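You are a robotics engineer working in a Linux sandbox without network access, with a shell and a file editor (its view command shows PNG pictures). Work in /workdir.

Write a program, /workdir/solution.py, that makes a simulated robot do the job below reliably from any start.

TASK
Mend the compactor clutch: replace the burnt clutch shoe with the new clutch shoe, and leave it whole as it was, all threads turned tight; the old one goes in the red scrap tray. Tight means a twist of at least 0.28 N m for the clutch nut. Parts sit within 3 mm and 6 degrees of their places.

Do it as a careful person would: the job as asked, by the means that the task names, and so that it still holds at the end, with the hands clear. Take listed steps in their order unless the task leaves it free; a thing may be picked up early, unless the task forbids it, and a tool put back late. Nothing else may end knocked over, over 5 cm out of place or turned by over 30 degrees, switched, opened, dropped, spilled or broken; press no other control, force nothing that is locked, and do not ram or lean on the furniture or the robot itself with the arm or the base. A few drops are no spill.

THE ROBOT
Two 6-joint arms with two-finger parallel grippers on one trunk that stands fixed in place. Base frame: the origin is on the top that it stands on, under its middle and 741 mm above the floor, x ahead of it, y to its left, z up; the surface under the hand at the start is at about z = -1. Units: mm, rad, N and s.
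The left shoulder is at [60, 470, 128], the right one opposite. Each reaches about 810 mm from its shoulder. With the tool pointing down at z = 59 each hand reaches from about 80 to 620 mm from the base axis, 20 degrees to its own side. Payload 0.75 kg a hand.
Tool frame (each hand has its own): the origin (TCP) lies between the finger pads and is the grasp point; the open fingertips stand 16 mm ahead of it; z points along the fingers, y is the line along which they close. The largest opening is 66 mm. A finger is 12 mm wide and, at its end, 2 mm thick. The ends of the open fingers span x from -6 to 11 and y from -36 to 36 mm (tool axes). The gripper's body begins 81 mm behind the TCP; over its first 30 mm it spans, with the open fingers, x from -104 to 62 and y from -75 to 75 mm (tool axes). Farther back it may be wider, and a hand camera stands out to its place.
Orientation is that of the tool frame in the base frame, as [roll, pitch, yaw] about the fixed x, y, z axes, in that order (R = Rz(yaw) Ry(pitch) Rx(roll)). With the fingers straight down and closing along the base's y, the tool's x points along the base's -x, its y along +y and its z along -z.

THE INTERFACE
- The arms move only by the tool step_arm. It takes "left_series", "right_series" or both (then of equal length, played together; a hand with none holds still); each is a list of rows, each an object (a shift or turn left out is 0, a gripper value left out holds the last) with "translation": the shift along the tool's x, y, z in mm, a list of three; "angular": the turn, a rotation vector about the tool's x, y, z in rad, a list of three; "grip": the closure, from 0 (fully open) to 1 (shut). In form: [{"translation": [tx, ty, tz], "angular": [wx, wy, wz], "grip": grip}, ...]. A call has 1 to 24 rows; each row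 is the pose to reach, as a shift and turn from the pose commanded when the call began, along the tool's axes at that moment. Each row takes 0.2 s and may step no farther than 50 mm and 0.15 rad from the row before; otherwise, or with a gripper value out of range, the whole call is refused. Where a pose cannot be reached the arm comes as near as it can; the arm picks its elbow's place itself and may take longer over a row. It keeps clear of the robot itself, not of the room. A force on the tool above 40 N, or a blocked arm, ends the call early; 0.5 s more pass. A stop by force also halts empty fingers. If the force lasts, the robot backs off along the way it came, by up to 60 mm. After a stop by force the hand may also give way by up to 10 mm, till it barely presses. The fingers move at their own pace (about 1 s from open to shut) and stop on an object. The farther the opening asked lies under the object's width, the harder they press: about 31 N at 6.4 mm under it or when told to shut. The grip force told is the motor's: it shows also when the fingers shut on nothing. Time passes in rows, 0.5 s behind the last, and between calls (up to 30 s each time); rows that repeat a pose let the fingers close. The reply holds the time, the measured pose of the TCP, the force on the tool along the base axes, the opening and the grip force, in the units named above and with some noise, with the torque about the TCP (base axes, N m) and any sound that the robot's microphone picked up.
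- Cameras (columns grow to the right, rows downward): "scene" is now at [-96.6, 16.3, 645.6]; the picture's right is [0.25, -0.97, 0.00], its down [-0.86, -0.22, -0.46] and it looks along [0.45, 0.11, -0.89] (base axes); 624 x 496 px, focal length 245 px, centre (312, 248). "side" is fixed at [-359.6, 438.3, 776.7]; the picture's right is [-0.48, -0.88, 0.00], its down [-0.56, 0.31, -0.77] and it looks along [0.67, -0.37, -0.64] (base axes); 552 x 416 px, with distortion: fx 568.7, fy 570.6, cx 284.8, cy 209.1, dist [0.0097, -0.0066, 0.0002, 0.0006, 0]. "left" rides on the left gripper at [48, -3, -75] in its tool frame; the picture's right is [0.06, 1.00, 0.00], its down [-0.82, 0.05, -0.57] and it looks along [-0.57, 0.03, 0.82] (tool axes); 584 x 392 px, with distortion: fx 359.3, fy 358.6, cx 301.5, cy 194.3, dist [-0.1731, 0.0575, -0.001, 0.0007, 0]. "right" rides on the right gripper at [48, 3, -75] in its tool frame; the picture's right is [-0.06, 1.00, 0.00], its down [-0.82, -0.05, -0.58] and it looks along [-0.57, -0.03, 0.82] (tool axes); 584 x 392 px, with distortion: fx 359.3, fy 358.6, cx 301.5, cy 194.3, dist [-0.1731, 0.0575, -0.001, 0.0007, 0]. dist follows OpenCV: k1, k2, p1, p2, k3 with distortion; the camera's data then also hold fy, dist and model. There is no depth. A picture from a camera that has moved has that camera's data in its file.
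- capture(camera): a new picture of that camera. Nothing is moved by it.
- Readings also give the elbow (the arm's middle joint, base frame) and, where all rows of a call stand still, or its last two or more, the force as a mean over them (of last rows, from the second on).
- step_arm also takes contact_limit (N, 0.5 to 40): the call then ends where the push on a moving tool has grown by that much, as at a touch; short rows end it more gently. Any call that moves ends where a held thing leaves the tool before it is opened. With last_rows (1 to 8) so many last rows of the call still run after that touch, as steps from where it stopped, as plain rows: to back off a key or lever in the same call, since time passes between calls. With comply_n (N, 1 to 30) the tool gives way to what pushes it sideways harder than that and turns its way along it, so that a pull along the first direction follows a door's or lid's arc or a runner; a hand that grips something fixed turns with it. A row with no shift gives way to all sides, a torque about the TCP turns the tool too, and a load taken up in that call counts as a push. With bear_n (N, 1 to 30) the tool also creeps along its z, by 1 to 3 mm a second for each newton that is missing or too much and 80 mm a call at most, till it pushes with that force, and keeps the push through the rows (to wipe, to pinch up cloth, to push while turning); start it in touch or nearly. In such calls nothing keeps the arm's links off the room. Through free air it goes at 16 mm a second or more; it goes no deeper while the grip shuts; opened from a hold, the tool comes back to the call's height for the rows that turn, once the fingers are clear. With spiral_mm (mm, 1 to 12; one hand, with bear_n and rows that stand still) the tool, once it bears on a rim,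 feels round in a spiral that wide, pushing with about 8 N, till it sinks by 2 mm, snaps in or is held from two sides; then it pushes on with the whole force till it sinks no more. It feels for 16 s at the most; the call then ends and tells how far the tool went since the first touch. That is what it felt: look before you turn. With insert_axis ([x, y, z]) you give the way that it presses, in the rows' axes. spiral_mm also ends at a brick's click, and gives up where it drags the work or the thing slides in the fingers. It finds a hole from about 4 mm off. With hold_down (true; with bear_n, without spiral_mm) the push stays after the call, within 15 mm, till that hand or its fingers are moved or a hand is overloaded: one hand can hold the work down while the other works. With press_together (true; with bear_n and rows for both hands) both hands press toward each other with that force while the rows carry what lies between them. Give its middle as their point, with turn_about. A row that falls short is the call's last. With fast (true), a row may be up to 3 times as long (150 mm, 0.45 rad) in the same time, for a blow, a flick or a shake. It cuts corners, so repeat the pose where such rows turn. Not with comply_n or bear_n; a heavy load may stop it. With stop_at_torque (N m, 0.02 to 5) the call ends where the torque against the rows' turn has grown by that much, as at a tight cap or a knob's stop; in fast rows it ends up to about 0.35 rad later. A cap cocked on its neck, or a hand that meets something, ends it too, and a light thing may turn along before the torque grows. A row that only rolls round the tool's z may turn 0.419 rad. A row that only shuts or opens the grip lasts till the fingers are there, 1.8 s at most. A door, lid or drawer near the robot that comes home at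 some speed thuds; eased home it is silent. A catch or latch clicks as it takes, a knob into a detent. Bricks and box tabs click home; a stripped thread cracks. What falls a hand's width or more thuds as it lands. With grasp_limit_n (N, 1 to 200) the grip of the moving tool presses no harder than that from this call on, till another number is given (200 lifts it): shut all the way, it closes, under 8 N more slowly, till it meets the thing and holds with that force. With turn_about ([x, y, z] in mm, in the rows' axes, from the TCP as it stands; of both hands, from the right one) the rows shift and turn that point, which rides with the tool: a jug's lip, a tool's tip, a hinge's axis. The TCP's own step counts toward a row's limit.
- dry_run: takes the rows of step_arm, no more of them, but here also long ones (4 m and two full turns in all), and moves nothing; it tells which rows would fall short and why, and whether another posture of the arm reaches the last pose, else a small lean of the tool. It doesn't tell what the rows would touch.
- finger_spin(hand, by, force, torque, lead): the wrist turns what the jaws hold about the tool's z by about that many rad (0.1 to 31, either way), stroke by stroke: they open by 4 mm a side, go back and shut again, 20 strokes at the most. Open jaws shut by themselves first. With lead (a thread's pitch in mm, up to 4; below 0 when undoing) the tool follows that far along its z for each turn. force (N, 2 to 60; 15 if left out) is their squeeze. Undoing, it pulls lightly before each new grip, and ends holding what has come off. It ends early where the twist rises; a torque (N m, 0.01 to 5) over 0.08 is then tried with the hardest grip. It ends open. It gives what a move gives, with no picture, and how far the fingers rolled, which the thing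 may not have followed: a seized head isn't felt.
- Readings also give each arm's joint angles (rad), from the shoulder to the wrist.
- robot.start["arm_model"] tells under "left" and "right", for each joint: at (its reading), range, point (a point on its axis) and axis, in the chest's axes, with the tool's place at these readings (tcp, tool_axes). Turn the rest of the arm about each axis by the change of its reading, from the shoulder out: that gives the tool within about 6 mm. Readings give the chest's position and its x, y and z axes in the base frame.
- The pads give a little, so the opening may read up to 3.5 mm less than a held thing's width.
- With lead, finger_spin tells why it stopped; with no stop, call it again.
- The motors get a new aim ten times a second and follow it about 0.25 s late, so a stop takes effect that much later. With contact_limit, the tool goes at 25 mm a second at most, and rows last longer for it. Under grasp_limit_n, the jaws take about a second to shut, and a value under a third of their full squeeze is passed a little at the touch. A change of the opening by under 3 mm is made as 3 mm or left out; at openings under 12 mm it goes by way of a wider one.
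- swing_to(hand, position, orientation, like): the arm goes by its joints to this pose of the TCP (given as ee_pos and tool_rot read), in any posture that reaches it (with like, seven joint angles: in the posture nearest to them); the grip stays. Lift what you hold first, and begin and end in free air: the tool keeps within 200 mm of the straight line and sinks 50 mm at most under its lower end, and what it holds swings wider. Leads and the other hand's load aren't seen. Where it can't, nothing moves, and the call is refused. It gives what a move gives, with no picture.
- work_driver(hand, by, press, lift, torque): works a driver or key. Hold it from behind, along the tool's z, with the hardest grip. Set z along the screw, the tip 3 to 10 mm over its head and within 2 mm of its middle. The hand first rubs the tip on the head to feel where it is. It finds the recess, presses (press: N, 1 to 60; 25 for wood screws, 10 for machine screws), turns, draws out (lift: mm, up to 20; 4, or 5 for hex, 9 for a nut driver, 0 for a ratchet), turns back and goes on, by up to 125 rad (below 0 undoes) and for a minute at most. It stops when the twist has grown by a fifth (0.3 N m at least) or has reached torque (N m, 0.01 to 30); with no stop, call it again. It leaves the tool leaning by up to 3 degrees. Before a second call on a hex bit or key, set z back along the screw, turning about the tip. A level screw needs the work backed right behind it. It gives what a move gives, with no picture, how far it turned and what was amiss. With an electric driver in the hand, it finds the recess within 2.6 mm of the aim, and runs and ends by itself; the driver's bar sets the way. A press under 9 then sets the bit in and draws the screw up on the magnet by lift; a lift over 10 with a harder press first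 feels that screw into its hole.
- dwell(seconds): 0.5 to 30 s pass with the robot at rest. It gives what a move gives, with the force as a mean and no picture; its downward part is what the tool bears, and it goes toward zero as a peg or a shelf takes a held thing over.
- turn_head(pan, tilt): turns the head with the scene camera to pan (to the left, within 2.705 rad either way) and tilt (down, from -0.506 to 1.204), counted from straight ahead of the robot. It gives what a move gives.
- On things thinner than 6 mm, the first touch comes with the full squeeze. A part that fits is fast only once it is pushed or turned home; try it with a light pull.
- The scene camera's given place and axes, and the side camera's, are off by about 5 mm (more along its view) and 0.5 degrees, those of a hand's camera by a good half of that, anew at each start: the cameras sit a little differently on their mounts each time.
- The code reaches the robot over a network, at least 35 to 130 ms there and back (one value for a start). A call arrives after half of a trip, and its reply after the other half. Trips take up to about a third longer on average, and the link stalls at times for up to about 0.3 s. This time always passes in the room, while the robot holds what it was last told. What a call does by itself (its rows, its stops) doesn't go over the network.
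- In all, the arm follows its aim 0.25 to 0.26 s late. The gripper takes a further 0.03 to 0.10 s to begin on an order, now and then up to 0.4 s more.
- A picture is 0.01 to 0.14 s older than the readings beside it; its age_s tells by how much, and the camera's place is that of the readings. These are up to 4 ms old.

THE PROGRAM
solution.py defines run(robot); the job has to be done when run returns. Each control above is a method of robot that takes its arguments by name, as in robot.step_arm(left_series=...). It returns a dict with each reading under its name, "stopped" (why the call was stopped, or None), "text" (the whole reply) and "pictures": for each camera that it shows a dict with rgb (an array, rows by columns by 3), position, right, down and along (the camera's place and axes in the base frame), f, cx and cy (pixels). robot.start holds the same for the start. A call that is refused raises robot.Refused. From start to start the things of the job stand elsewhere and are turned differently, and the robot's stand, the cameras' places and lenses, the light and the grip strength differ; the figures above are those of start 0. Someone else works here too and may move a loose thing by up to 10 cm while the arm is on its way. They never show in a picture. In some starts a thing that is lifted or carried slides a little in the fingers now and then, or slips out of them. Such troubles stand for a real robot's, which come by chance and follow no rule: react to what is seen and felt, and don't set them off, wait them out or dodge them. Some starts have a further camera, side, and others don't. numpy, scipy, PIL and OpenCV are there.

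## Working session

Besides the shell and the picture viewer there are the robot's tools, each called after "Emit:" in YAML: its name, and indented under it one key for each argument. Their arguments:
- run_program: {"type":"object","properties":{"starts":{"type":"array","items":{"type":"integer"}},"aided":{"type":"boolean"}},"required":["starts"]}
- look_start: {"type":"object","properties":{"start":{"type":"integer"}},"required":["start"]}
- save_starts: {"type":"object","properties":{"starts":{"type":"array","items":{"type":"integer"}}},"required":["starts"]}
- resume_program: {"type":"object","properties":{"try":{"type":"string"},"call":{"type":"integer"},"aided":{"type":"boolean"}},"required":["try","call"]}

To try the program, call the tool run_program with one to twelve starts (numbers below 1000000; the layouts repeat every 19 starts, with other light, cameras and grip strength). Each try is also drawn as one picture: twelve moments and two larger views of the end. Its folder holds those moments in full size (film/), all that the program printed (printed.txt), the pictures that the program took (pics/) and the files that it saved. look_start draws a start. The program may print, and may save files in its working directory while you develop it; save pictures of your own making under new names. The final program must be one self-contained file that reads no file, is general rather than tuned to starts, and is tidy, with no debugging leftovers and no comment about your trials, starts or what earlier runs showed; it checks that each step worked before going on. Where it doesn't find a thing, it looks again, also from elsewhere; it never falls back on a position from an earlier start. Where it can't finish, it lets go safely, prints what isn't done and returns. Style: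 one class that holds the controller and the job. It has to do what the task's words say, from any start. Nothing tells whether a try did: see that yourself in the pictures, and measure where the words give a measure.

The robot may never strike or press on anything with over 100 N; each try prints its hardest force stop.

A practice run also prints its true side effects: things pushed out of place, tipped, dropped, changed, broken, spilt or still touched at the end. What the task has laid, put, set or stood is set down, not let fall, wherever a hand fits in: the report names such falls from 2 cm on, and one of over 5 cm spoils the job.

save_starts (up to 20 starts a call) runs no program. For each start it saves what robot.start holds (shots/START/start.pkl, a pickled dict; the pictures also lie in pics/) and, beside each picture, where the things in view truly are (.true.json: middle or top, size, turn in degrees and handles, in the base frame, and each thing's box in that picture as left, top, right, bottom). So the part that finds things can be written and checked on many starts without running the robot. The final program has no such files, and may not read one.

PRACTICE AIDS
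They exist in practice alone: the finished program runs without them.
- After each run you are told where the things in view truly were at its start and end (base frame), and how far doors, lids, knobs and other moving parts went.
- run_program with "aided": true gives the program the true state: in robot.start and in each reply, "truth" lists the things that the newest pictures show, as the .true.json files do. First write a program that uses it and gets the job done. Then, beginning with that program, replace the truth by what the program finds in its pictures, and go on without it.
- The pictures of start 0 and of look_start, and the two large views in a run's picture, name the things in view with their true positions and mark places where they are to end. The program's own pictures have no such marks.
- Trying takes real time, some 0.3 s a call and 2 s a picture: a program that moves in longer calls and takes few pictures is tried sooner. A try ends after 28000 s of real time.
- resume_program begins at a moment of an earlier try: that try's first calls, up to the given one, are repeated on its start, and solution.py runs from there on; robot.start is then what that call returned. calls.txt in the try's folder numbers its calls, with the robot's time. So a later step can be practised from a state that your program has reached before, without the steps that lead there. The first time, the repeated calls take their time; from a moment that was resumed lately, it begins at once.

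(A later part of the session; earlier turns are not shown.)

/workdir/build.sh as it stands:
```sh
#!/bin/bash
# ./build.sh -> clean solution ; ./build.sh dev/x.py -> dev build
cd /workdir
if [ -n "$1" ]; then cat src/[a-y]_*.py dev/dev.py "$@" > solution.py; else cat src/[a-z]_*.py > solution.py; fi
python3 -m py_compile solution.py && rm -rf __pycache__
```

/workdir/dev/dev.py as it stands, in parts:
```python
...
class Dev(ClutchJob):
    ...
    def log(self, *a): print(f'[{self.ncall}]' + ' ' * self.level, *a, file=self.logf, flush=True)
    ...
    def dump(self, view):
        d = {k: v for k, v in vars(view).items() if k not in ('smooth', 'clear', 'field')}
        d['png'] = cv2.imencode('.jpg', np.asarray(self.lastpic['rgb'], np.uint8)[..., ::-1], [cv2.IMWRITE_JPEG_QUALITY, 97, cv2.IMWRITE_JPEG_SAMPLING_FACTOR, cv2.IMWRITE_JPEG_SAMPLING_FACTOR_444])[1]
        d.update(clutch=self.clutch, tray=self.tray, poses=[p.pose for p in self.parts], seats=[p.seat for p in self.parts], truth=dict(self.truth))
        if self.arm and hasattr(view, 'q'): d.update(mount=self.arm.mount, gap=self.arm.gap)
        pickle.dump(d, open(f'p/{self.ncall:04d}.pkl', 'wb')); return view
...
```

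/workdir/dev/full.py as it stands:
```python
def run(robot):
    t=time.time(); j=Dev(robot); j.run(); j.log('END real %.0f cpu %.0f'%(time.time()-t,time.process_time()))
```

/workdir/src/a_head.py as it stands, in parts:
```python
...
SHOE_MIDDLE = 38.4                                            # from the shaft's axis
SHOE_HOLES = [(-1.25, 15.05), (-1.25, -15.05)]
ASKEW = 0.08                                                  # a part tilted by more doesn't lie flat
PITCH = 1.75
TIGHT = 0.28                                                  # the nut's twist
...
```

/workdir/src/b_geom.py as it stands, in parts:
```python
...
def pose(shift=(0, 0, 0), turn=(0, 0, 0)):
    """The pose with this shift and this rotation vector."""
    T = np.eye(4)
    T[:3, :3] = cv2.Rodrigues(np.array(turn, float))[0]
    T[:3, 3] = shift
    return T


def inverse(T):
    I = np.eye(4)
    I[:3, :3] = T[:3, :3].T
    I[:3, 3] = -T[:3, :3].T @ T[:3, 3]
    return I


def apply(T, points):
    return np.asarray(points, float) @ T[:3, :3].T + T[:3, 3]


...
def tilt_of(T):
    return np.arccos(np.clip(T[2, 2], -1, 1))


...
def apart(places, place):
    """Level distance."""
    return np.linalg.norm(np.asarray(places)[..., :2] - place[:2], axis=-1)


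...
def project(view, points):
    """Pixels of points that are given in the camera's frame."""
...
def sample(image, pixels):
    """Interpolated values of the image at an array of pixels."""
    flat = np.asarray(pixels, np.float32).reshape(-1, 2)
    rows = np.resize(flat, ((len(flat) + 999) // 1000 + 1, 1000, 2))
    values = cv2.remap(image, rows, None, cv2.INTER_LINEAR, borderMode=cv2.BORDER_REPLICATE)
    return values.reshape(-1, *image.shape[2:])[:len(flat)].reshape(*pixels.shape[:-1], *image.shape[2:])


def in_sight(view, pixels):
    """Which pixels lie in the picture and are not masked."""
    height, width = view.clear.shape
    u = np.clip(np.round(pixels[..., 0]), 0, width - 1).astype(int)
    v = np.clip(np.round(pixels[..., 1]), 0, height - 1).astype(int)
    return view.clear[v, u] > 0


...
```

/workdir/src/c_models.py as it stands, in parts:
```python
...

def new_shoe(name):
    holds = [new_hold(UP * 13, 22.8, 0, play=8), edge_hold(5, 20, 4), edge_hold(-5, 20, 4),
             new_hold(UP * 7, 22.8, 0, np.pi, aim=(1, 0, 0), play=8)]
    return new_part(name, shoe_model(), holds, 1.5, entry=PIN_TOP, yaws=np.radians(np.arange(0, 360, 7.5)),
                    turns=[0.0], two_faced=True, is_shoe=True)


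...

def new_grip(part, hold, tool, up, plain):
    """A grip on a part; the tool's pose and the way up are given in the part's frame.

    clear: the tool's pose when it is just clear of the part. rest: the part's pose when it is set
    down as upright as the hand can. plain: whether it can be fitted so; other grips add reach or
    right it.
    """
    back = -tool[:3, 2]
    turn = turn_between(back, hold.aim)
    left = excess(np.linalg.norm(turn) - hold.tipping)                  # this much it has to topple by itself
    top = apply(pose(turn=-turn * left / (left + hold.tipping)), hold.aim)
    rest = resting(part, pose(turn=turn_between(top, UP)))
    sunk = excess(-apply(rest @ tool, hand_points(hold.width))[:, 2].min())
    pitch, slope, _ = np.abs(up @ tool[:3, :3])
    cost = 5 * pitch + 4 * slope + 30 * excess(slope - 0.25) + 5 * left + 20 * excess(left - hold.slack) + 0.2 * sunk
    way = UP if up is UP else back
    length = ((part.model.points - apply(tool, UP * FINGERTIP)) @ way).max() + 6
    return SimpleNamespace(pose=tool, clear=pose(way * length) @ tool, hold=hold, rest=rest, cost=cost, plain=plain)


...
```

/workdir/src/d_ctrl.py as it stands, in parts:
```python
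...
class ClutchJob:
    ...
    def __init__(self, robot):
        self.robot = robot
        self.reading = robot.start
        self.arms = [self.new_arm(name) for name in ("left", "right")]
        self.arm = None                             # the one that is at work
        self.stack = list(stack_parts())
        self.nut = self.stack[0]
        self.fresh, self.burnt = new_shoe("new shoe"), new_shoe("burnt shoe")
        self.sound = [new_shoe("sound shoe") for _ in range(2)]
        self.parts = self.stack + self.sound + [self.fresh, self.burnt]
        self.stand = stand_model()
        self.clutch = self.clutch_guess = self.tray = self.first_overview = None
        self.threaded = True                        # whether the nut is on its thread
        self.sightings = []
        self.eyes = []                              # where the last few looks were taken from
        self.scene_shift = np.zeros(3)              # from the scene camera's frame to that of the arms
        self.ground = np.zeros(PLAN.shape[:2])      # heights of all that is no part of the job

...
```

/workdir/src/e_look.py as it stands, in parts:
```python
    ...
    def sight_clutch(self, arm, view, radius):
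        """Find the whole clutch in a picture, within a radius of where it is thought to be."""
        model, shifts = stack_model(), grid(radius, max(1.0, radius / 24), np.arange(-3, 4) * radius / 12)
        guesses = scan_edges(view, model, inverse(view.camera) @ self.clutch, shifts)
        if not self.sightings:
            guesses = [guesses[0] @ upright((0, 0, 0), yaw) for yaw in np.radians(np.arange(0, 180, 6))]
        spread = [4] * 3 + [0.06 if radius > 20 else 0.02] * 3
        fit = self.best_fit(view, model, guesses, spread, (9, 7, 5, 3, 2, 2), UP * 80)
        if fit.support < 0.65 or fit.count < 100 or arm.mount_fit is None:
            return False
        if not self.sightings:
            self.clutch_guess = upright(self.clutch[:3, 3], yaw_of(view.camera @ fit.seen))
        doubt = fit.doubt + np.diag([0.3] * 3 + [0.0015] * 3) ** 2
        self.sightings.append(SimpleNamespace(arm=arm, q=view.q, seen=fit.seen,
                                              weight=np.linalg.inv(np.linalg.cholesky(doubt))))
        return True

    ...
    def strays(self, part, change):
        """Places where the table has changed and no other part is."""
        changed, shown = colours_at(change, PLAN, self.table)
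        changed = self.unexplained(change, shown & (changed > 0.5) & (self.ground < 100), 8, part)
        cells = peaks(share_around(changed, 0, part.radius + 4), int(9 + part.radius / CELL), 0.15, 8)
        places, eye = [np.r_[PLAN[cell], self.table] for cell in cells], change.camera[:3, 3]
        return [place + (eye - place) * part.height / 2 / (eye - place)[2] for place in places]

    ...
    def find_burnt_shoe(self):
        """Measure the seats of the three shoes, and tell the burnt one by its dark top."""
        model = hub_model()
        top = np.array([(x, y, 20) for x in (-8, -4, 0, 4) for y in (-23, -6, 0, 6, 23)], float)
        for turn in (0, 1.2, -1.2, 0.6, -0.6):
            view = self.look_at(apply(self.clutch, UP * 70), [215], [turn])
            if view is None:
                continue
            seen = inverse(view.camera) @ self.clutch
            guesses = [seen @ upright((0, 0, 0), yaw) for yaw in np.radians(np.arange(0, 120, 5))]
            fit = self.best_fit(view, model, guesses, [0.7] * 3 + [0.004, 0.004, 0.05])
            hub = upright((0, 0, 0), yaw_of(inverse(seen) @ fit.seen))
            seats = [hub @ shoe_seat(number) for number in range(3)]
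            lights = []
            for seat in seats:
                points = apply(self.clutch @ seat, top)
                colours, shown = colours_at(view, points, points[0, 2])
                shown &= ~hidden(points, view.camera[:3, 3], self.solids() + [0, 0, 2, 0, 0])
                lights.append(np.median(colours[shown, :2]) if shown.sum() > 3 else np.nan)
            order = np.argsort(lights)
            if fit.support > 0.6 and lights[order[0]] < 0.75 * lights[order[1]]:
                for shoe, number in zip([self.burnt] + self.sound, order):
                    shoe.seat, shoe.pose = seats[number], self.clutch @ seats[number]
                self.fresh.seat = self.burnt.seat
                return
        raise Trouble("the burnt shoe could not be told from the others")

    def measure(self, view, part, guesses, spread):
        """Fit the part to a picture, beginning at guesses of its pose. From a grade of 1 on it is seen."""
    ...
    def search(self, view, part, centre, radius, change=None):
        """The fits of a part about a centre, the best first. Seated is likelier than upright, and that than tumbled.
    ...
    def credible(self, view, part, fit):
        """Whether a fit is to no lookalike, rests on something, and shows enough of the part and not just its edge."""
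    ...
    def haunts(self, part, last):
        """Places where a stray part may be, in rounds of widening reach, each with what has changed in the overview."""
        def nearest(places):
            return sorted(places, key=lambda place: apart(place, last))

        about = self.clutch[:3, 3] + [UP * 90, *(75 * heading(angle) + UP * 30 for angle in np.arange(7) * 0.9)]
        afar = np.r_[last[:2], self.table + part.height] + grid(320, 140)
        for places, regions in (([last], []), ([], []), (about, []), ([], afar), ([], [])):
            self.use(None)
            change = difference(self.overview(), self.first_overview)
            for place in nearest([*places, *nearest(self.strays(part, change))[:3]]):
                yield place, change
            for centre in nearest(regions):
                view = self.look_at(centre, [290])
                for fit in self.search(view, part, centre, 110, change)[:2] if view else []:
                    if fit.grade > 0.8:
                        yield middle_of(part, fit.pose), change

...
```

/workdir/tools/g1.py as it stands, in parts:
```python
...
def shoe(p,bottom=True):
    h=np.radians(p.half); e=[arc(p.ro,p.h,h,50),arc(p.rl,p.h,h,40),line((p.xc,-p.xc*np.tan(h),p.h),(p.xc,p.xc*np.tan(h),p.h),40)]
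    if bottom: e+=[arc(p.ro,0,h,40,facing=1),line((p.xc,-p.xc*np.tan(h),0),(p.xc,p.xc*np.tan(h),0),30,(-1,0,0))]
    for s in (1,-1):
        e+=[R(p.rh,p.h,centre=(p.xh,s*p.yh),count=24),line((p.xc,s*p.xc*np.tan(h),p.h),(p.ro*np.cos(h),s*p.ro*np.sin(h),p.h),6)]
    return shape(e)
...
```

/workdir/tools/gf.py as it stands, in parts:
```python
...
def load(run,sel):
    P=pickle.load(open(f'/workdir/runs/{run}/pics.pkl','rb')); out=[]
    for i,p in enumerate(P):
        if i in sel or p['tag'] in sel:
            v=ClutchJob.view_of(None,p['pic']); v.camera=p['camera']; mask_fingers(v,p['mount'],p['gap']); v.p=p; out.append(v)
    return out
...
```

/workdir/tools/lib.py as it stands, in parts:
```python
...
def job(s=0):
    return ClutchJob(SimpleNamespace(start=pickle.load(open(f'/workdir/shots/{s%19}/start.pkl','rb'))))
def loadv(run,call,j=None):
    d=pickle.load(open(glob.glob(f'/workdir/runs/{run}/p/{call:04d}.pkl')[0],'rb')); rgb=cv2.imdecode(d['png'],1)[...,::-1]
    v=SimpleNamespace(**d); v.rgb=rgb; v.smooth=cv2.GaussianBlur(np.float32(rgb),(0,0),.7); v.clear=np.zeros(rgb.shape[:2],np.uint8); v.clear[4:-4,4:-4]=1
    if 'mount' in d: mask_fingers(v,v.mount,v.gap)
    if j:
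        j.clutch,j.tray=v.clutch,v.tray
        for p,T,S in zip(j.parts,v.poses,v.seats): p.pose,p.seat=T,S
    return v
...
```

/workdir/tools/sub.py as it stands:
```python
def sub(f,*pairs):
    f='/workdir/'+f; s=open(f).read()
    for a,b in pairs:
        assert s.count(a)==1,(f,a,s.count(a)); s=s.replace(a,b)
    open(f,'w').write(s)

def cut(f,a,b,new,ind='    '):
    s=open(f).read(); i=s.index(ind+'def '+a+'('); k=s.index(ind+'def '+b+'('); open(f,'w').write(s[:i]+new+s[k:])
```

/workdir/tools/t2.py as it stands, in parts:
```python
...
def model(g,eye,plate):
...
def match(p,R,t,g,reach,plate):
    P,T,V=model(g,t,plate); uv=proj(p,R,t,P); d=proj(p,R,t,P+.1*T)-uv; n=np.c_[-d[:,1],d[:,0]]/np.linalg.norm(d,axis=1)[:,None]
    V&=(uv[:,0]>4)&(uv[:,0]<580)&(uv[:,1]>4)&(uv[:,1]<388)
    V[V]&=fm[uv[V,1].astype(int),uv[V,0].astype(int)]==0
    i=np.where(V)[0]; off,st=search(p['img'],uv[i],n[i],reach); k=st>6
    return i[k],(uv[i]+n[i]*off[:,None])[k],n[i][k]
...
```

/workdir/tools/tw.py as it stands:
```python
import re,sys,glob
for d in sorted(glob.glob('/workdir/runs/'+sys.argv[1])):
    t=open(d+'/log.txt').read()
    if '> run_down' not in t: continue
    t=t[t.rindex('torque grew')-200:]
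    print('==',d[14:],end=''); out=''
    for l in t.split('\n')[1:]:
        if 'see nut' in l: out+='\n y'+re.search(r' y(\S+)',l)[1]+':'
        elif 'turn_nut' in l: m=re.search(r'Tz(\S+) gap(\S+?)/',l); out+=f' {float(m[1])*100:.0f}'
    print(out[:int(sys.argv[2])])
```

```bash
cd /workdir && cat > tools/y1.py <<'EOF'
# colour of the shoes in logged pictures
exec(open('/workdir/tools/lib.py').read())
import re,os
j=job(); rows=[]
for run in sorted(sum((glob.glob(f'/workdir/runs/{r}_*') for r in sys.argv[1:]),[])):
    run=os.path.basename(run)
    if not os.path.exists(f'/workdir/runs/{run}/log.txt'): continue
    calls=sorted(int(os.path.basename(f)[:4]) for f in glob.glob(f'/workdir/runs/{run}/p/0*.pkl')+glob.glob(f'/workdir/runs/{run}/p/1*.pkl'))
    for l in open(f'/workdir/runs/{run}/log.txt'):
        m=re.match(r'\[(\d+)\] +see (new|burnt)_shoe:(\w+) sup ([\d.]+)',l)
        if not m or float(m[4])<0.68: continue
        c=int(m[1]); nxt=[x for x in calls if x>c]
        if c not in calls or not nxt: continue
        k=7 if m[2]=='new' else 8
        T=pickle.load(open(f'/workdir/runs/{run}/p/{nxt[0]:04d}.pkl','rb'))['poses'][k]
        v=loadv(run,c,j); p=j.parts[k]
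        if T is None: continue
        f=j.measure(v,p,[T],[3,3,3,.05,.05,.05])
        if f.grade<1: continue
        pts=np.array([(x,y,10) for x,y,*_ in p.model.solids])[2:-2]
        pts=np.vstack([pts+[dx,0,dz] for dx in(-4,4) for dz in (-6,6)])
        uv=project(v,apply(f.seen,pts)); col=sample(v.smooth,uv)[in_sight(v,uv)]
        rows.append((run,c,m[2],np.degrees(tilt_of(f.pose)),col,np.median(v.smooth[v.clear>0],0)))
pickle.dump(rows,open('/workdir/view/y1.pkl','wb'))
print(len(rows))
EOF
python3 tools/y1.py 032 033 034 035 036 037 038 046; cat > tools/y2.py <<'EOF'
import pickle,numpy as np
np.set_printoptions(precision=2,suppress=True,linewidth=170)
R=pickle.load(open('/workdir/view/y1.pkl','rb'))
for k in('new','burnt'):
    L=[]
    for run,c,n,t,col,med in R:
        if n!=k: continue
        lg=np.log(col+8); y=lg[:,1]-lg[:,2]
        L.append((np.percentile(y,[25,50,75,90]),run,c,round(t),np.median(col,0),med))
    L.sort(key=lambda r:r[0][2]); print(k,len(L))
    for r in (L[:12]+L[-2:] if k=='new' else L[:2]+L[-12:]): print(*r)
EOF
python3 tools/y2.py
```

```text
318
new 197
[0.18 0.18 0.19 0.2 ] 033_start5 635 90 [116.86 101.4   82.88] [112.24 122.69 142.34]
[0.19 0.19 0.2  0.22] 034_start15 104 90 [144.13 119.26  97.17] [130.42 146.06 154.85]
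[0.19 0.2  0.21 0.32] 036_start3 63 90 [169.3  157.95 128.59] [134.88 170.58 182.84]
[0.18 0.19 0.21 0.5 ] 034_start15 170 90 [150.92 127.   104.47] [129.76 140.2  147.77]
[0.2  0.21 0.21 0.35] 036_start3 290 90 [156.13 146.03 117.26] [132.86 168.11 180.53]
[0.2  0.21 0.22 0.45] 036_start6 63 90 [166.91 153.8  123.88] [156.98 182.04 203.07]
[0.21 0.21 0.22 0.37] 036_start3 98 90 [143.02 133.02 106.02] [128.88 162.92 174.57]
[0.2  0.21 0.22 0.4 ] 034_start6 61 90 [159.28 147.88 118.35] [149.93 173.93 194.17]
[0.21 0.21 0.22 0.44] 034_start6 299 90 [148.86 138.34 110.55] [147.5  171.89 191.79]
[0.18 0.19 0.22 0.53] 034_start11 101 90 [128.45 111.38  91.42] [ 90.53 101.23 122.12]
[0.21 0.22 0.22 0.39] 034_start6 216 90 [154.23 143.51 114.3 ] [148.64 173.47 194.17]
[0.21 0.22 0.23 0.49] 034_start6 105 90 [155.28 143.81 114.86] [160.74 188.17 210.1 ]
[1.01 1.13 1.17 1.2 ] 032_start17 1049 0 [167.46 137.51  40.4 ] [ 98.37 122.45 131.25]
[1.15 1.2  1.22 1.23] 037_start57 317 1 [206.73 166.19  44.75] [128.78 147.96 144.02]
burnt 121
[-0.13 -0.08 -0.04 -0.02] 046_start107 275 1 [62.87 66.39 71.65] [104.08 135.62 165.05]
[-0.09 -0.04  0.01  0.05] 033_start12 454 2 [63.67 59.06 62.18] [140.82 159.77 174.93]
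[0.08 0.15 0.19 0.2 ] 046_start107 318 1 [87.77 77.79 66.43] [141.61 122.14 121.31]
[0.11 0.15 0.19 0.2 ] 046_start109 274 1 [81.99 78.46 64.01] [116.94 139.13 149.05]
[0.05 0.16 0.2  0.21] 038_start72 316 1 [53.66 46.51 39.49] [110.69  68.91  60.49]
[-0.03  0.12  0.2   0.29] 033_start17 486 2 [32.04 13.79 12.31] [100.63  90.07  96.69]
[0.12 0.16 0.2  0.22] 037_start64 321 1 [69.83 60.84 49.67] [125.62 141.53 134.91]
[0.09 0.2  0.21 0.37] 037_start59 350 1 [81.22 66.5  56.11] [154.19  95.64  90.17]
[0.14 0.19 0.23 0.24] 037_start65 280 1 [72.7  63.7  50.47] [104.47 116.43 109.55]
[0.09 0.21 0.23 0.33] 037_start65 318 1 [71.15 61.69 49.95] [124.65 100.36 101.63]
[0.12 0.23 0.25 0.35] 037_start64 363 1 [71.59 62.37 49.3 ] [147.35 109.   101.59]
[0.75 0.82 0.88 0.93] 046_start109 348 1 [224.86 206.81  82.29] [113.49 136.14 148.15]
[0.85 0.88 0.91 0.94] 046_start109 319 1 [228.67 209.05  79.17] [112.1  134.24 143.84]
[0.93 0.94 1.27 1.4 ] 046_start109 382 0 [241.99 215.75  80.36] [140.93  76.71  56.68]
```

```bash
cd /workdir && cat > tools/y2.py <<'EOF'
import pickle,numpy as np
np.set_printoptions(precision=2,suppress=True,linewidth=170)
R=pickle.load(open('/workdir/view/y1.pkl','rb'))
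for k in('new','burnt'):
    L=[]
    for run,c,n,t,col,med in R:
        if n!=k: continue
        lg=np.log(col+8); y=lg[:,1]-lg[:,2]
        w=(col@[1,1,-1])/med.max()
        L.append((np.percentile(w,[50,75]),np.percentile(y,75).round(2),run,c,round(t),np.median(col,0).round(),med.round()))
    L.sort(key=lambda r:r[0][1]); print(k,len(L))
    for r in (L[:10]+L[-1:] if k=='new' else L[:1]+L[-11:]): print(*r)
EOF
python3 tools/y2.py
```

```text
new 197
[0.79 0.83] 0.71 034_start6 177 90 [90. 85. 39.] [132. 153. 170.]
[0.61 0.84] 0.25 034_start8 74 1 [61. 57. 45.] [ 91. 108. 119.]
[0.84 0.89] 0.24 035_start6 200 91 [144. 133. 106.] [156. 182. 203.]
[0.88 0.9 ] 0.23 034_start6 105 90 [155. 144. 115.] [161. 188. 210.]
[0.88 0.9 ] 0.23 034_start6 258 90 [154. 142. 114.] [159. 186. 208.]
[0.89 0.91] 0.23 034_start6 340 90 [151. 140. 111.] [156. 182. 204.]
[0.92 0.94] 0.22 034_start6 299 90 [149. 138. 111.] [148. 172. 192.]
[0.93 0.95] 0.8 036_start3 160 90 [97. 92. 38.] [124. 152. 163.]
[0.91 0.95] 0.25 036_start6 130 91 [155. 145. 115.] [157. 182. 202.]
[0.95 0.96] 0.22 034_start6 216 90 [154. 144. 114.] [149. 173. 194.]
[3.11 3.12] 1.05 037_start65 356 0 [254. 221.  74.] [114. 129. 124.]
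burnt 121
[0.29 0.35] 0.09 033_start5 349 89 [39. 37. 34.] [122. 137. 150.]
[0.61 0.73] 0.17 046_start108 343 1 [82. 74. 65.] [141.  80.  75.]
[0.63 0.73] 0.16 038_start69 317 1 [71. 69. 61.] [122. 106. 114.]
[0.64 0.74] 0.23 037_start65 318 1 [71. 62. 50.] [125. 100. 102.]
[0.6  0.74] 0.14 037_start57 304 1 [74. 64. 58.] [122.  89.  92.]
[0.64 0.74] 0.16 037_start62 255 1 [56. 46. 38.] [95. 95. 99.]
[0.68 0.75] 0.15 037_start62 281 1 [70. 56. 48.] [104. 107. 115.]
[0.68 0.77] 0.19 046_start107 318 1 [88. 78. 66.] [142. 122. 121.]
[0.73 0.82] 0.23 037_start65 280 1 [73. 64. 50.] [104. 116. 110.]
[2.35 2.4 ] 0.88 046_start109 348 1 [225. 207.  82.] [113. 136. 148.]
[2.51 2.54] 0.91 046_start109 319 1 [229. 209.  79.] [112. 134. 144.]
[2.68 2.82] 1.27 046_start109 382 0 [242. 216.  80.] [141.  77.  57.]
```

```bash
cd /workdir && python3 - <<'EOF'
s=open('tools/y1.py').read()
a=s.index("        pts=np.array([(x,y,10)"); b=s.index("        uv=project")
s=s[:a]+"        z=20*(inverse(f.seen)[2,3]>10); pts=np.array([(x,y,z) for x in (-8,-4,0,4) for y in (-23,-6,0,6,23)],float)\n        if not j.credible(v,p,f): continue\n"+s[b:]
open('tools/y1.py','w').write(s)
EOF
python3 tools/y1.py 032 033 034 035 036 037 038 046
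cat > tools/y2.py <<'EOF'
import pickle,numpy as np
np.set_printoptions(precision=2,suppress=True,linewidth=170)
R=pickle.load(open('/workdir/view/y1.pkl','rb'))
for k in('new','burnt'):
    L=[]
    for run,c,n,t,col,med in R:
        if n!=k: continue
        lg=np.log(col+8); y=lg[:,1]-lg[:,2]
        L.append((np.percentile(y,[25,50,75]),run,c,round(t),len(col),np.median(col,0).round(),med.round()))
    L.sort(key=lambda r:r[0][1]); print(k,len(L))
    for r in (L[:8]+L[-1:] if k=='new' else L[:1]+L[-8:]): print(*r)
EOF
python3 tools/y2.py
```

```text
315
new 194
[0.21 0.25 0.27] 033_start5 635 90 20 [83. 78. 60.] [112. 123. 142.]
[0.25 0.26 0.29] 046_start105 374 0 20 [254. 254. 194.] [178. 195. 179.]
[0.2  0.27 0.38] 046_start105 405 3 20 [253. 253. 185.] [182. 193. 174.]
[0.26 0.27 0.3 ] 034_start15 104 90 20 [81. 74. 54.] [130. 146. 155.]
[0.32 0.35 0.4 ] 036_start12 899 0 20 [253. 253. 175.] [159. 169. 180.]
[0.34 0.36 0.39] 036_start3 290 90 20 [106. 103.  70.] [133. 168. 181.]
[0.31 0.37 0.42] 046_start108 354 0 20 [248. 251. 169.] [117. 134. 148.]
[0.37 0.38 0.4 ] 036_start12 72 0 20 [254. 254. 171.] [161. 171. 183.]
[1.2  1.21 1.22] 037_start57 317 1 20 [204. 164.  44.] [129. 148. 144.]
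burnt 121
[-0.09 -0.05  0.04] 033_start12 454 2 20 [72. 64. 67.] [141. 160. 175.]
[0.14 0.18 0.2 ] 046_start109 274 1 20 [85. 78. 65.] [117. 139. 149.]
[0.13 0.19 0.21] 037_start59 350 1 20 [90. 72. 60.] [154.  96.  90.]
[0.13 0.21 0.22] 037_start64 321 1 20 [74. 63. 51.] [126. 142. 135.]
[0.14 0.22 0.24] 037_start64 363 1 20 [78. 65. 52.] [147. 109. 102.]
[0.15 0.24 0.24] 037_start65 280 1 20 [79. 67. 52.] [104. 116. 110.]
[0.71 0.78 0.82] 046_start109 348 1 20 [231. 219.  97.] [113. 136. 148.]
[0.87 0.88 0.9 ] 046_start109 319 1 20 [234. 215.  85.] [112. 134. 144.]
[0.9  0.93 0.94] 046_start109 382 0 20 [246. 220.  83.] [141.  77.  57.]
```

```bash
cd /workdir && python3 - <<'EOF'
s=open('tools/y1.py').read()
a=s.index("        z=20*"); b=s.index("        if not j.credible")
s=s[:a]+"        pts=np.array([(x,y,z) for x in (-8,-4,0,4) for y in (-23,-6,0,6,23) for z in (0,20)],float)\n"+s[b:]
open('tools/y1.py','w').write(s)
EOF
python3 tools/y1.py 032 033 034 035 036 037 038 046
cat > tools/y2.py <<'EOF'
import pickle,numpy as np
np.set_printoptions(precision=2,suppress=True,linewidth=170)
R=pickle.load(open('/workdir/view/y1.pkl','rb'))
for k in('new','burnt'):
    L=[]
    for run,c,n,t,col,med in R:
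        if n!=k: continue
        y=col[:,1]-col[:,2]
        L.append((np.percentile(y,[50,75,90]).round(),run,c,round(t),len(col),np.median(col,0).round(),med.round()))
    L.sort(key=lambda r:r[0][1]); print(k,len(L))
    for r in (L[:12]+L[-1:] if k=='new' else L[:1]+L[-8:]): print(*r)
EOF
python3 tools/y2.py
```

```text
315
new 194
[19. 20. 21.] 033_start5 635 90 40 [94. 85. 68.] [112. 123. 142.]
[22. 24. 24.] 034_start15 104 90 40 [108.  92.  72.] [130. 146. 155.]
[23. 25. 26.] 033_start5 589 90 40 [87. 79. 60.] [126. 142. 156.]
[25. 25. 27.] 037_start67 481 90 40 [99. 89. 66.] [103. 122. 126.]
[22. 29. 33.] 033_start5 548 90 40 [83. 71. 55.] [107. 117. 135.]
[28. 30. 32.] 033_start5 506 90 40 [109.  96.  70.] [127. 140. 154.]
[23. 30. 32.] 034_start11 101 90 40 [100.  89.  69.] [ 91. 101. 122.]
[29. 30. 31.] 034_start6 299 90 40 [113. 108.  80.] [148. 172. 192.]
[28. 30. 30.] 036_start9 239 90 40 [100.  85.  54.] [109. 118. 129.]
[25. 31. 34.] 034_start15 170 90 40 [123. 103.  81.] [130. 140. 148.]
[30. 31. 31.] 034_start6 216 90 40 [126. 118.  88.] [149. 173. 194.]
[30. 31. 34.] 036_start6 169 90 40 [130. 122.  93.] [149. 174. 194.]
[135. 150. 157.] 037_start57 353 0 40 [232. 186.  60.] [133. 149. 142.]
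burnt 121
[-4. -2. -1.] 046_start107 275 1 40 [68. 70. 74.] [104. 136. 165.]
[10. 14. 16.] 046_start107 318 1 40 [86. 77. 66.] [142. 122. 121.]
[12. 15. 16.] 046_start105 272 1 40 [101.  86.  73.] [176. 186. 168.]
[13. 15. 17.] 046_start105 300 0 40 [104.  88.  74.] [179. 196. 181.]
[12. 15. 16.] 046_start109 274 1 40 [82. 77. 64.] [117. 139. 149.]
[13. 16. 16.] 037_start65 280 1 40 [77. 65. 51.] [104. 116. 110.]
[113. 125. 125.] 046_start109 348 1 40 [218. 198.  86.] [113. 136. 148.]
[128. 131. 131.] 046_start109 319 1 40 [226. 205.  81.] [112. 134. 144.]
[136. 141. 144.] 046_start109 382 0 40 [241. 215.  80.] [141.  77.  57.]
```

```bash
cd /workdir && python3 - <<'EOF'
exec(open('tools/sub.py').read())
sub('src/a_head.py',("SHOE_HOLES = [(-1.25, 15.05), (-1.25, -15.05)]\n",
"SHOE_HOLES = [(-1.25, 15.05), (-1.25, -15.05)]\nSHOE_TOP = np.array([(x, y, 20.0) for x in (-8, -4, 0, 4) for y in (-23, -6, 0, 6, 23)])      # clear of the holes\n"))
sub('src/c_models.py',
('''def new_shoe(name):
''','''def new_shoe(name, yellow=(15, np.inf)):
    """A shoe, with the range of its yellowness."""
'''),
("turns=[0.0], two_faced=True, is_shoe=True)","turns=[0.0], two_faced=True, is_shoe=True, yellow=yellow)"),
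('''def new_grip(part''','''def has_colour(view, shoe, T):
    """Whether what shows in this pose is as yellow as the shoe: by how much green exceeds blue."""
    faces = apply(inverse(view.camera) @ T, [SHOE_TOP, SHOE_TOP * [1, 1, 0]])
    return shoe.yellow[0] < np.percentile(sample(view.smooth, project(view, faces)) @ [0, 1, -1], 75) < shoe.yellow[1]


def new_grip(part'''))
sub('src/d_ctrl.py',('new_shoe("burnt shoe")','new_shoe("burnt shoe", yellow=(-np.inf, 26))'))
sub('src/e_look.py',
("        top = np.array([(x, y, 20) for x in (-8, -4, 0, 4) for y in (-23, -6, 0, 6, 23)], float)\n",""),
("apply(self.clutch @ seat, top)","apply(self.clutch @ seat, SHOE_TOP)"),
('''            return False
        doubt = 0.025''','''            return False
        if part.is_shoe and not has_colour(view, part, fit.pose):
            return False
        doubt = 0.025'''),
('''        def nearest(places):
            return sorted(places, key=lambda place: apart(place, last))

''','''        def nearest(places):
            return sorted(places, key=lambda place: apart(place, last))

        def visits(place):
            return sum(apart(place, old) < 20 for old in visited)

        visited = []
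'''),
('''            for place in nearest([*places, *nearest(self.strays(part, change))[:3]]):
''','''            strays = sorted(nearest(self.strays(part, change)), key=visits)[:4]
            visited += strays
            for place in nearest([*places, *strays]):
'''))
EOF
./build.sh dev/full.py; awk 'length>120 {print FILENAME": "FNR}' src/*.py; grep -n "def haunts" -A26 src/e_look.py; python3 tools/tw.py '046_*' 500 | cut -c1-250; cat tools/ends.py
```

```text
318:    def haunts(self, part, last):
319-        """Places where a stray part may be, in rounds of widening reach, each with what has changed in the overview."""
320-        def nearest(places):
321-            return sorted(places, key=lambda place: apart(place, last))
322-
323-        def visits(place):
324-            return sum(apart(place, old) < 20 for old in visited)
325-
326-        visited = []
327-        about = self.clutch[:3, 3] + [UP * 90, *(75 * heading(angle) + UP * 30 for angle in np.arange(7) * 0.9)]
328-        afar = np.r_[last[:2], self.table + part.height] + grid(320, 140)
329-        for places, regions in (([last], []), ([], []), (about, []), ([], afar), ([], [])):
330-            self.use(None)
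331-            change = difference(self.overview(), self.first_overview)
332-            strays = sorted(nearest(self.strays(part, change)), key=visits)[:4]
333-            visited += strays
334-            for place in nearest([*places, *strays]):
335-                yield place, change
336-            for centre in nearest(regions):
337-                view = self.look_at(centre, [290])
338-                for fit in self.search(view, part, centre, 110, change)[:2] if view else []:
339-                    if fit.grade > 0.8:
340-                        yield middle_of(part, fit.pose), change
341-
342-    def find(self, part):
343-        """The part's pose: see that it is where it is thought to be, or else look for it till two sightings agree."""
344-        last = self.clutch[:3, 3] if part.pose is None else middle_of(part, part.pose)
== 046_start100 -18
 y73.5: 16 27 27 41
 y64.6:
 y64.7: 28 40 41 36
 y60.4:
 y60.1: 23 41 37 38
 y56.3:
 y56.4: 37 37 36 39
 y53.1:
 y52.9: 21 44 40 36
 y50.3:
 y50.0: 31 42 38 41
 y47.6:
 y47.7: 29 43 40 39
 y46.0:
 y45.4: 39 44 35 42
 y43.2:
 y43.2: 34 41 38 43
 y41.1:
== 046_start101 -33
 y77.7: 28 39 49 30
 y74.9:
 y74.7: 35 42 40 40
 y71.1:
 y71.0: 42 36 42 38
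 y67.2:
 y67.3: 35 46 38 32
 y64.2:
 y64.3: 36 44 36 39
 y61.2:
 y61.3: 31 47 39 37
 y58.9:
 y58.9: 40 45 40 35
 y56.9:
== 046_start102 -33
 y74.1: 26 31 36 43
 y70.8:
 y70.9: 27 35 43 41
 y67.4:
 y67.1: 34 46 47 49
 y62.9:
 y62.9: 37 48 39 38
 y59.9:
 y60.3: 32 36 34 40
 y57.6:
 y57.6: 39 44 41 45
 y54.2:
 y54.8: 38 53 45 46
 y51.5:
== 046_start103 -30
 y69.6: 33 40 44 41
 y65.1:
 y65.6: 35 41 37 44
 y61.9:
 y62.0: 39 44 45 39
 y58.0:
 y58.1: 30 46 48 46
 y54.4:
 y54.2: 34 42 42 37
 y51.8:
 y51.6: 39 50 43 41
 y48.6:
 y48.5: 36 44 40 42
 y45.6:
== 046_start104 -33
 y77.2: 29 40 44 40
 y72.5:
 y72.5: 44 49 40 49
 y67.6:
 y67.8: 31 44 44 45
 y63.8:
 y64.0: 34 51 49 42
 y60.0:
 y60.3: 31 50 48 45
 y57.0:
 y57.2: 46 51 50 49
 y53.7:
== 046_start105 -24
 y62.3: 35 46 41 46
 y56.5:
 y56.8: 30 41 40 36
 y53.0:
 y53.1: 36 46 46 42
 y49.4:
 y49.0: 39 53 48 48
 y45.2:
 y45.1: 42 48 51 48
 y42.0:
 y41.7: 35 50 46 43
 y39.1:
 y39.4: 45 55 52 50
 y36.8:
== 046_start106 -34
 y72.0: 20 33 36 28
 y68.8:
 y68.8: 32 33 31 30
 y65.6:
 y65.4: 31 37 37 30
 y63.1:
 y62.3: 33 34 35 27
 y60.6:
 y60.6: 28 37 34 31
 y58.4:
 y58.5: 30 36 35 32
 y56.2:
 y56.2: 28 36 38 34
 y54.4:
 y54.1: 25 37 37 33
 y52.7:
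 y52.9: 35 41 35 34
 y51.2:
 y51.4: 33 39 38 34
 y49.8:
== 046_start107 -36
 y73.7: 24 48 42 39
 y70.0:
 y70.1: 37 37 48 38
 y66.0:
 y66.0: 37 47 51 41
 y62.3:
 y62.0: 36 44 36 40
 y58.8:
 y58.6: 38 53 49 47
 y55.2:
 y54.9: 37 56 44 41
 y51.4:
== 046_start108 -26
 y64.1: 28 42 43 50
 y56.1:
 y56.3: 24 45 39 42
 y52.1:
 y52.1: 31 52 47 45
 y48.0:
 y48.2: 33 38 49 51
 y44.0:
 y44.1: 43 49 47 42
 y40.6:
 y40.6: 38 47 44 49
 y37.2:
== 046_start110 -21
 y129.4: 27 39 41 47
 y123.4:
 y123.6: 35 42 43 33
 y120.3:
 y120.3: 34 35 35 24
 y118.2:
 y118.0: 34 40 44 41
 y114.5:
 y114.4: 31 39 39 35
 y111.7:
 y111.7: 32 33 39 39
 y109.0:
 y108.8: 34 34 39 40
 y106.6:
 y106.6: 32 39 42 39
 y104.5:
== 046_start111 -26
 y76.2: 32 38 40 39
 y70.5:
 y70.4: 31 34 40 38
 y66.7:
 y66.9: 29 39 38 40
 y63.5:
 y63.5: 34 36 36 37
 y60.7:
 y60.8: 37 44 36 40
 y57.7:
 y58.1: 33 40 36 37
 y55.6:
 y56.1: 38 45 34 36
 y53.4:
 y54.0: 35 44 38 32
 y51.5:
# ends.py run... -> tiles the last film frames
exec(open('/workdir/tools/lib.py').read())
ims=[]
for r in sys.argv[1:]:
    im=cv2.imread(sorted(glob.glob(f'/workdir/runs/{r}/film/*.png'))[-1]); h,w=im.shape[:2]
    im=cv2.resize(im[int(.25*h):int(.8*h),int(.3*w):int(.85*w)],None,fx=1.5,fy=1.5,interpolation=cv2.INTER_CUBIC); cv2.putText(im,r,(3,16),0,.6,(255,255,255),2); ims.append(im)
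tile(ims,3)
```

```bash
cd /workdir
cat > tools/y3.py <<'EOF'
exec(open('/workdir/tools/lib.py').read())
j=job()
for c,P in ((317,(-159,-59,10)),(319,(-159,-59,10)),(274,(-37,-9,56)),(382,(7,305,14))):
    v=loadv('046_start109',c,j)
    for p in (j.burnt,j.fresh):
        keep=j.burnt.pose,j.fresh.pose; j.burnt.pose=j.fresh.pose=None
        F=j.search(v,p,j.clutch[:3,3]+P,45); j.burnt.pose,j.fresh.pose=keep
        print(c,p.name,[(round(f.grade,2),(f.pose[:3,3]-j.clutch[:3,3]).round()) for f in F[:2]])
EOF
python3 tools/y3.py; python3 tools/ends.py 046_start{100,101,104,106,108,110,111} 038_start{70,71}
```

```text
317 burnt shoe [(np.float64(0.64), array([-193.,  -70.,    1.]))]
317 new shoe [(np.float64(1.45), array([-159.,  -59.,    1.])), (np.float64(1.46), array([-159.,  -59.,    1.]))]
319 burnt shoe []
319 new shoe [(np.float64(1.41), array([-159.,  -60.,    1.])), (np.float64(0.79), array([-155.,  -63.,   -1.]))]
274 burnt shoe [(np.float64(1.23), array([-37.,  -9.,  46.])), (np.float64(1.22), array([-37.,  -9.,  46.]))]
274 new shoe []
382 burnt shoe []
382 new shoe [(np.float64(1.36), array([  7., 305.,   5.])), (np.float64(0.68), array([ 14., 308.,   4.]))]
```

View /workdir/view/a.png

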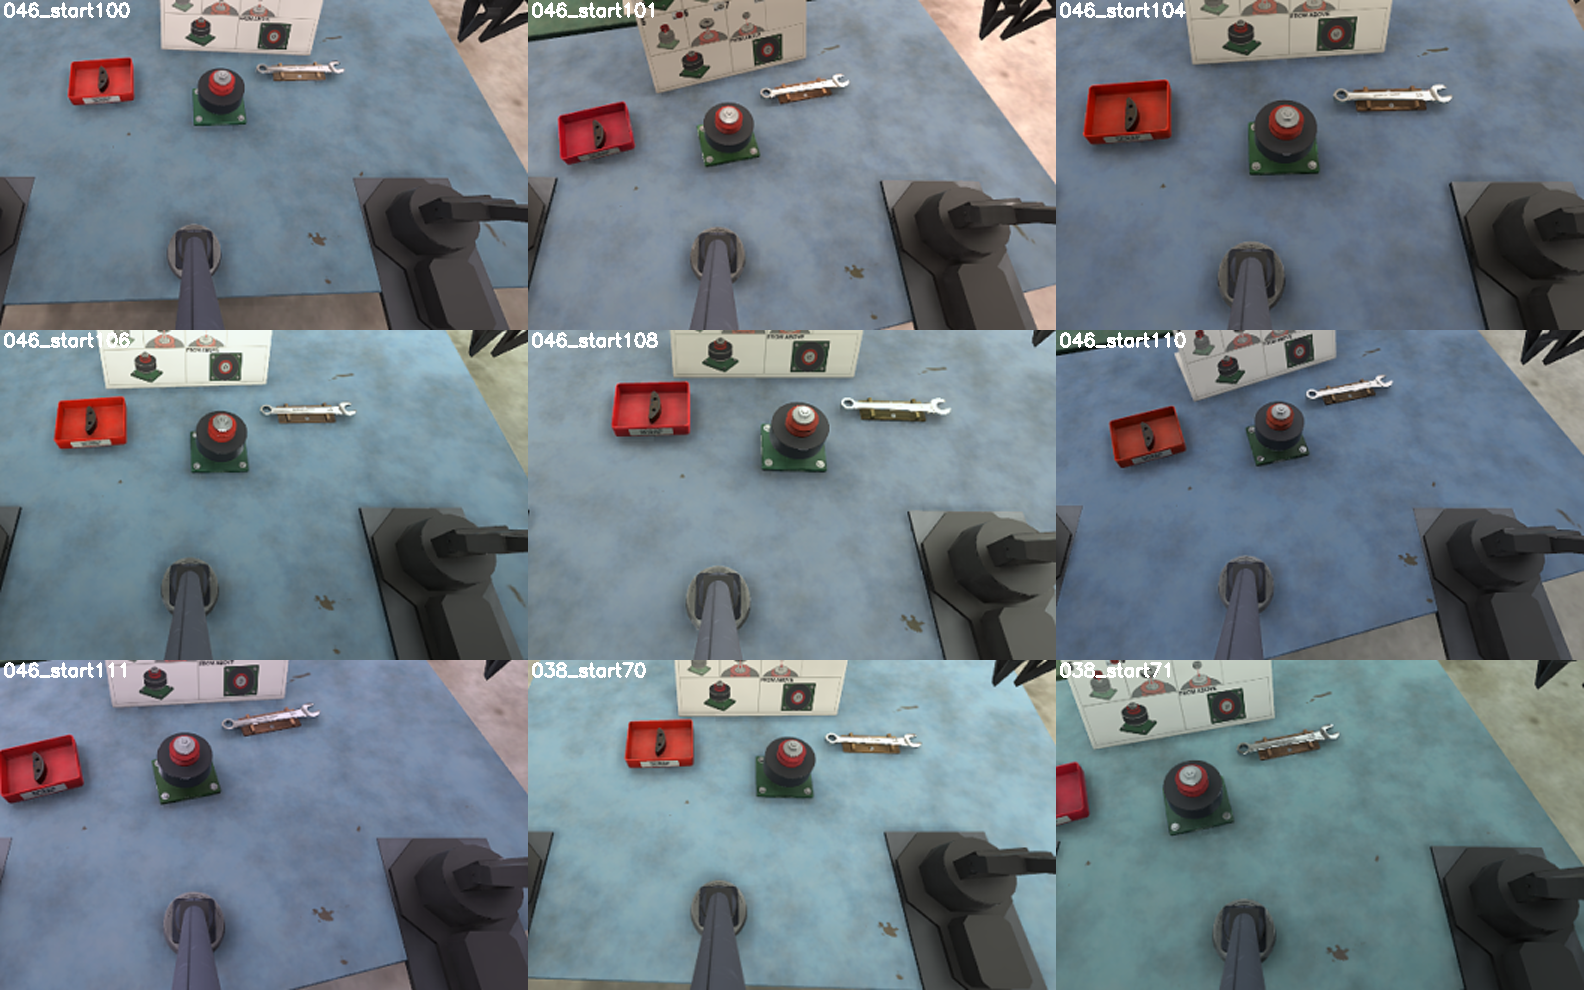

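```bash
cd /workdir && cp -r src old/src_v047 && ./build.sh dev/full.py
```

```text
(no output)
```

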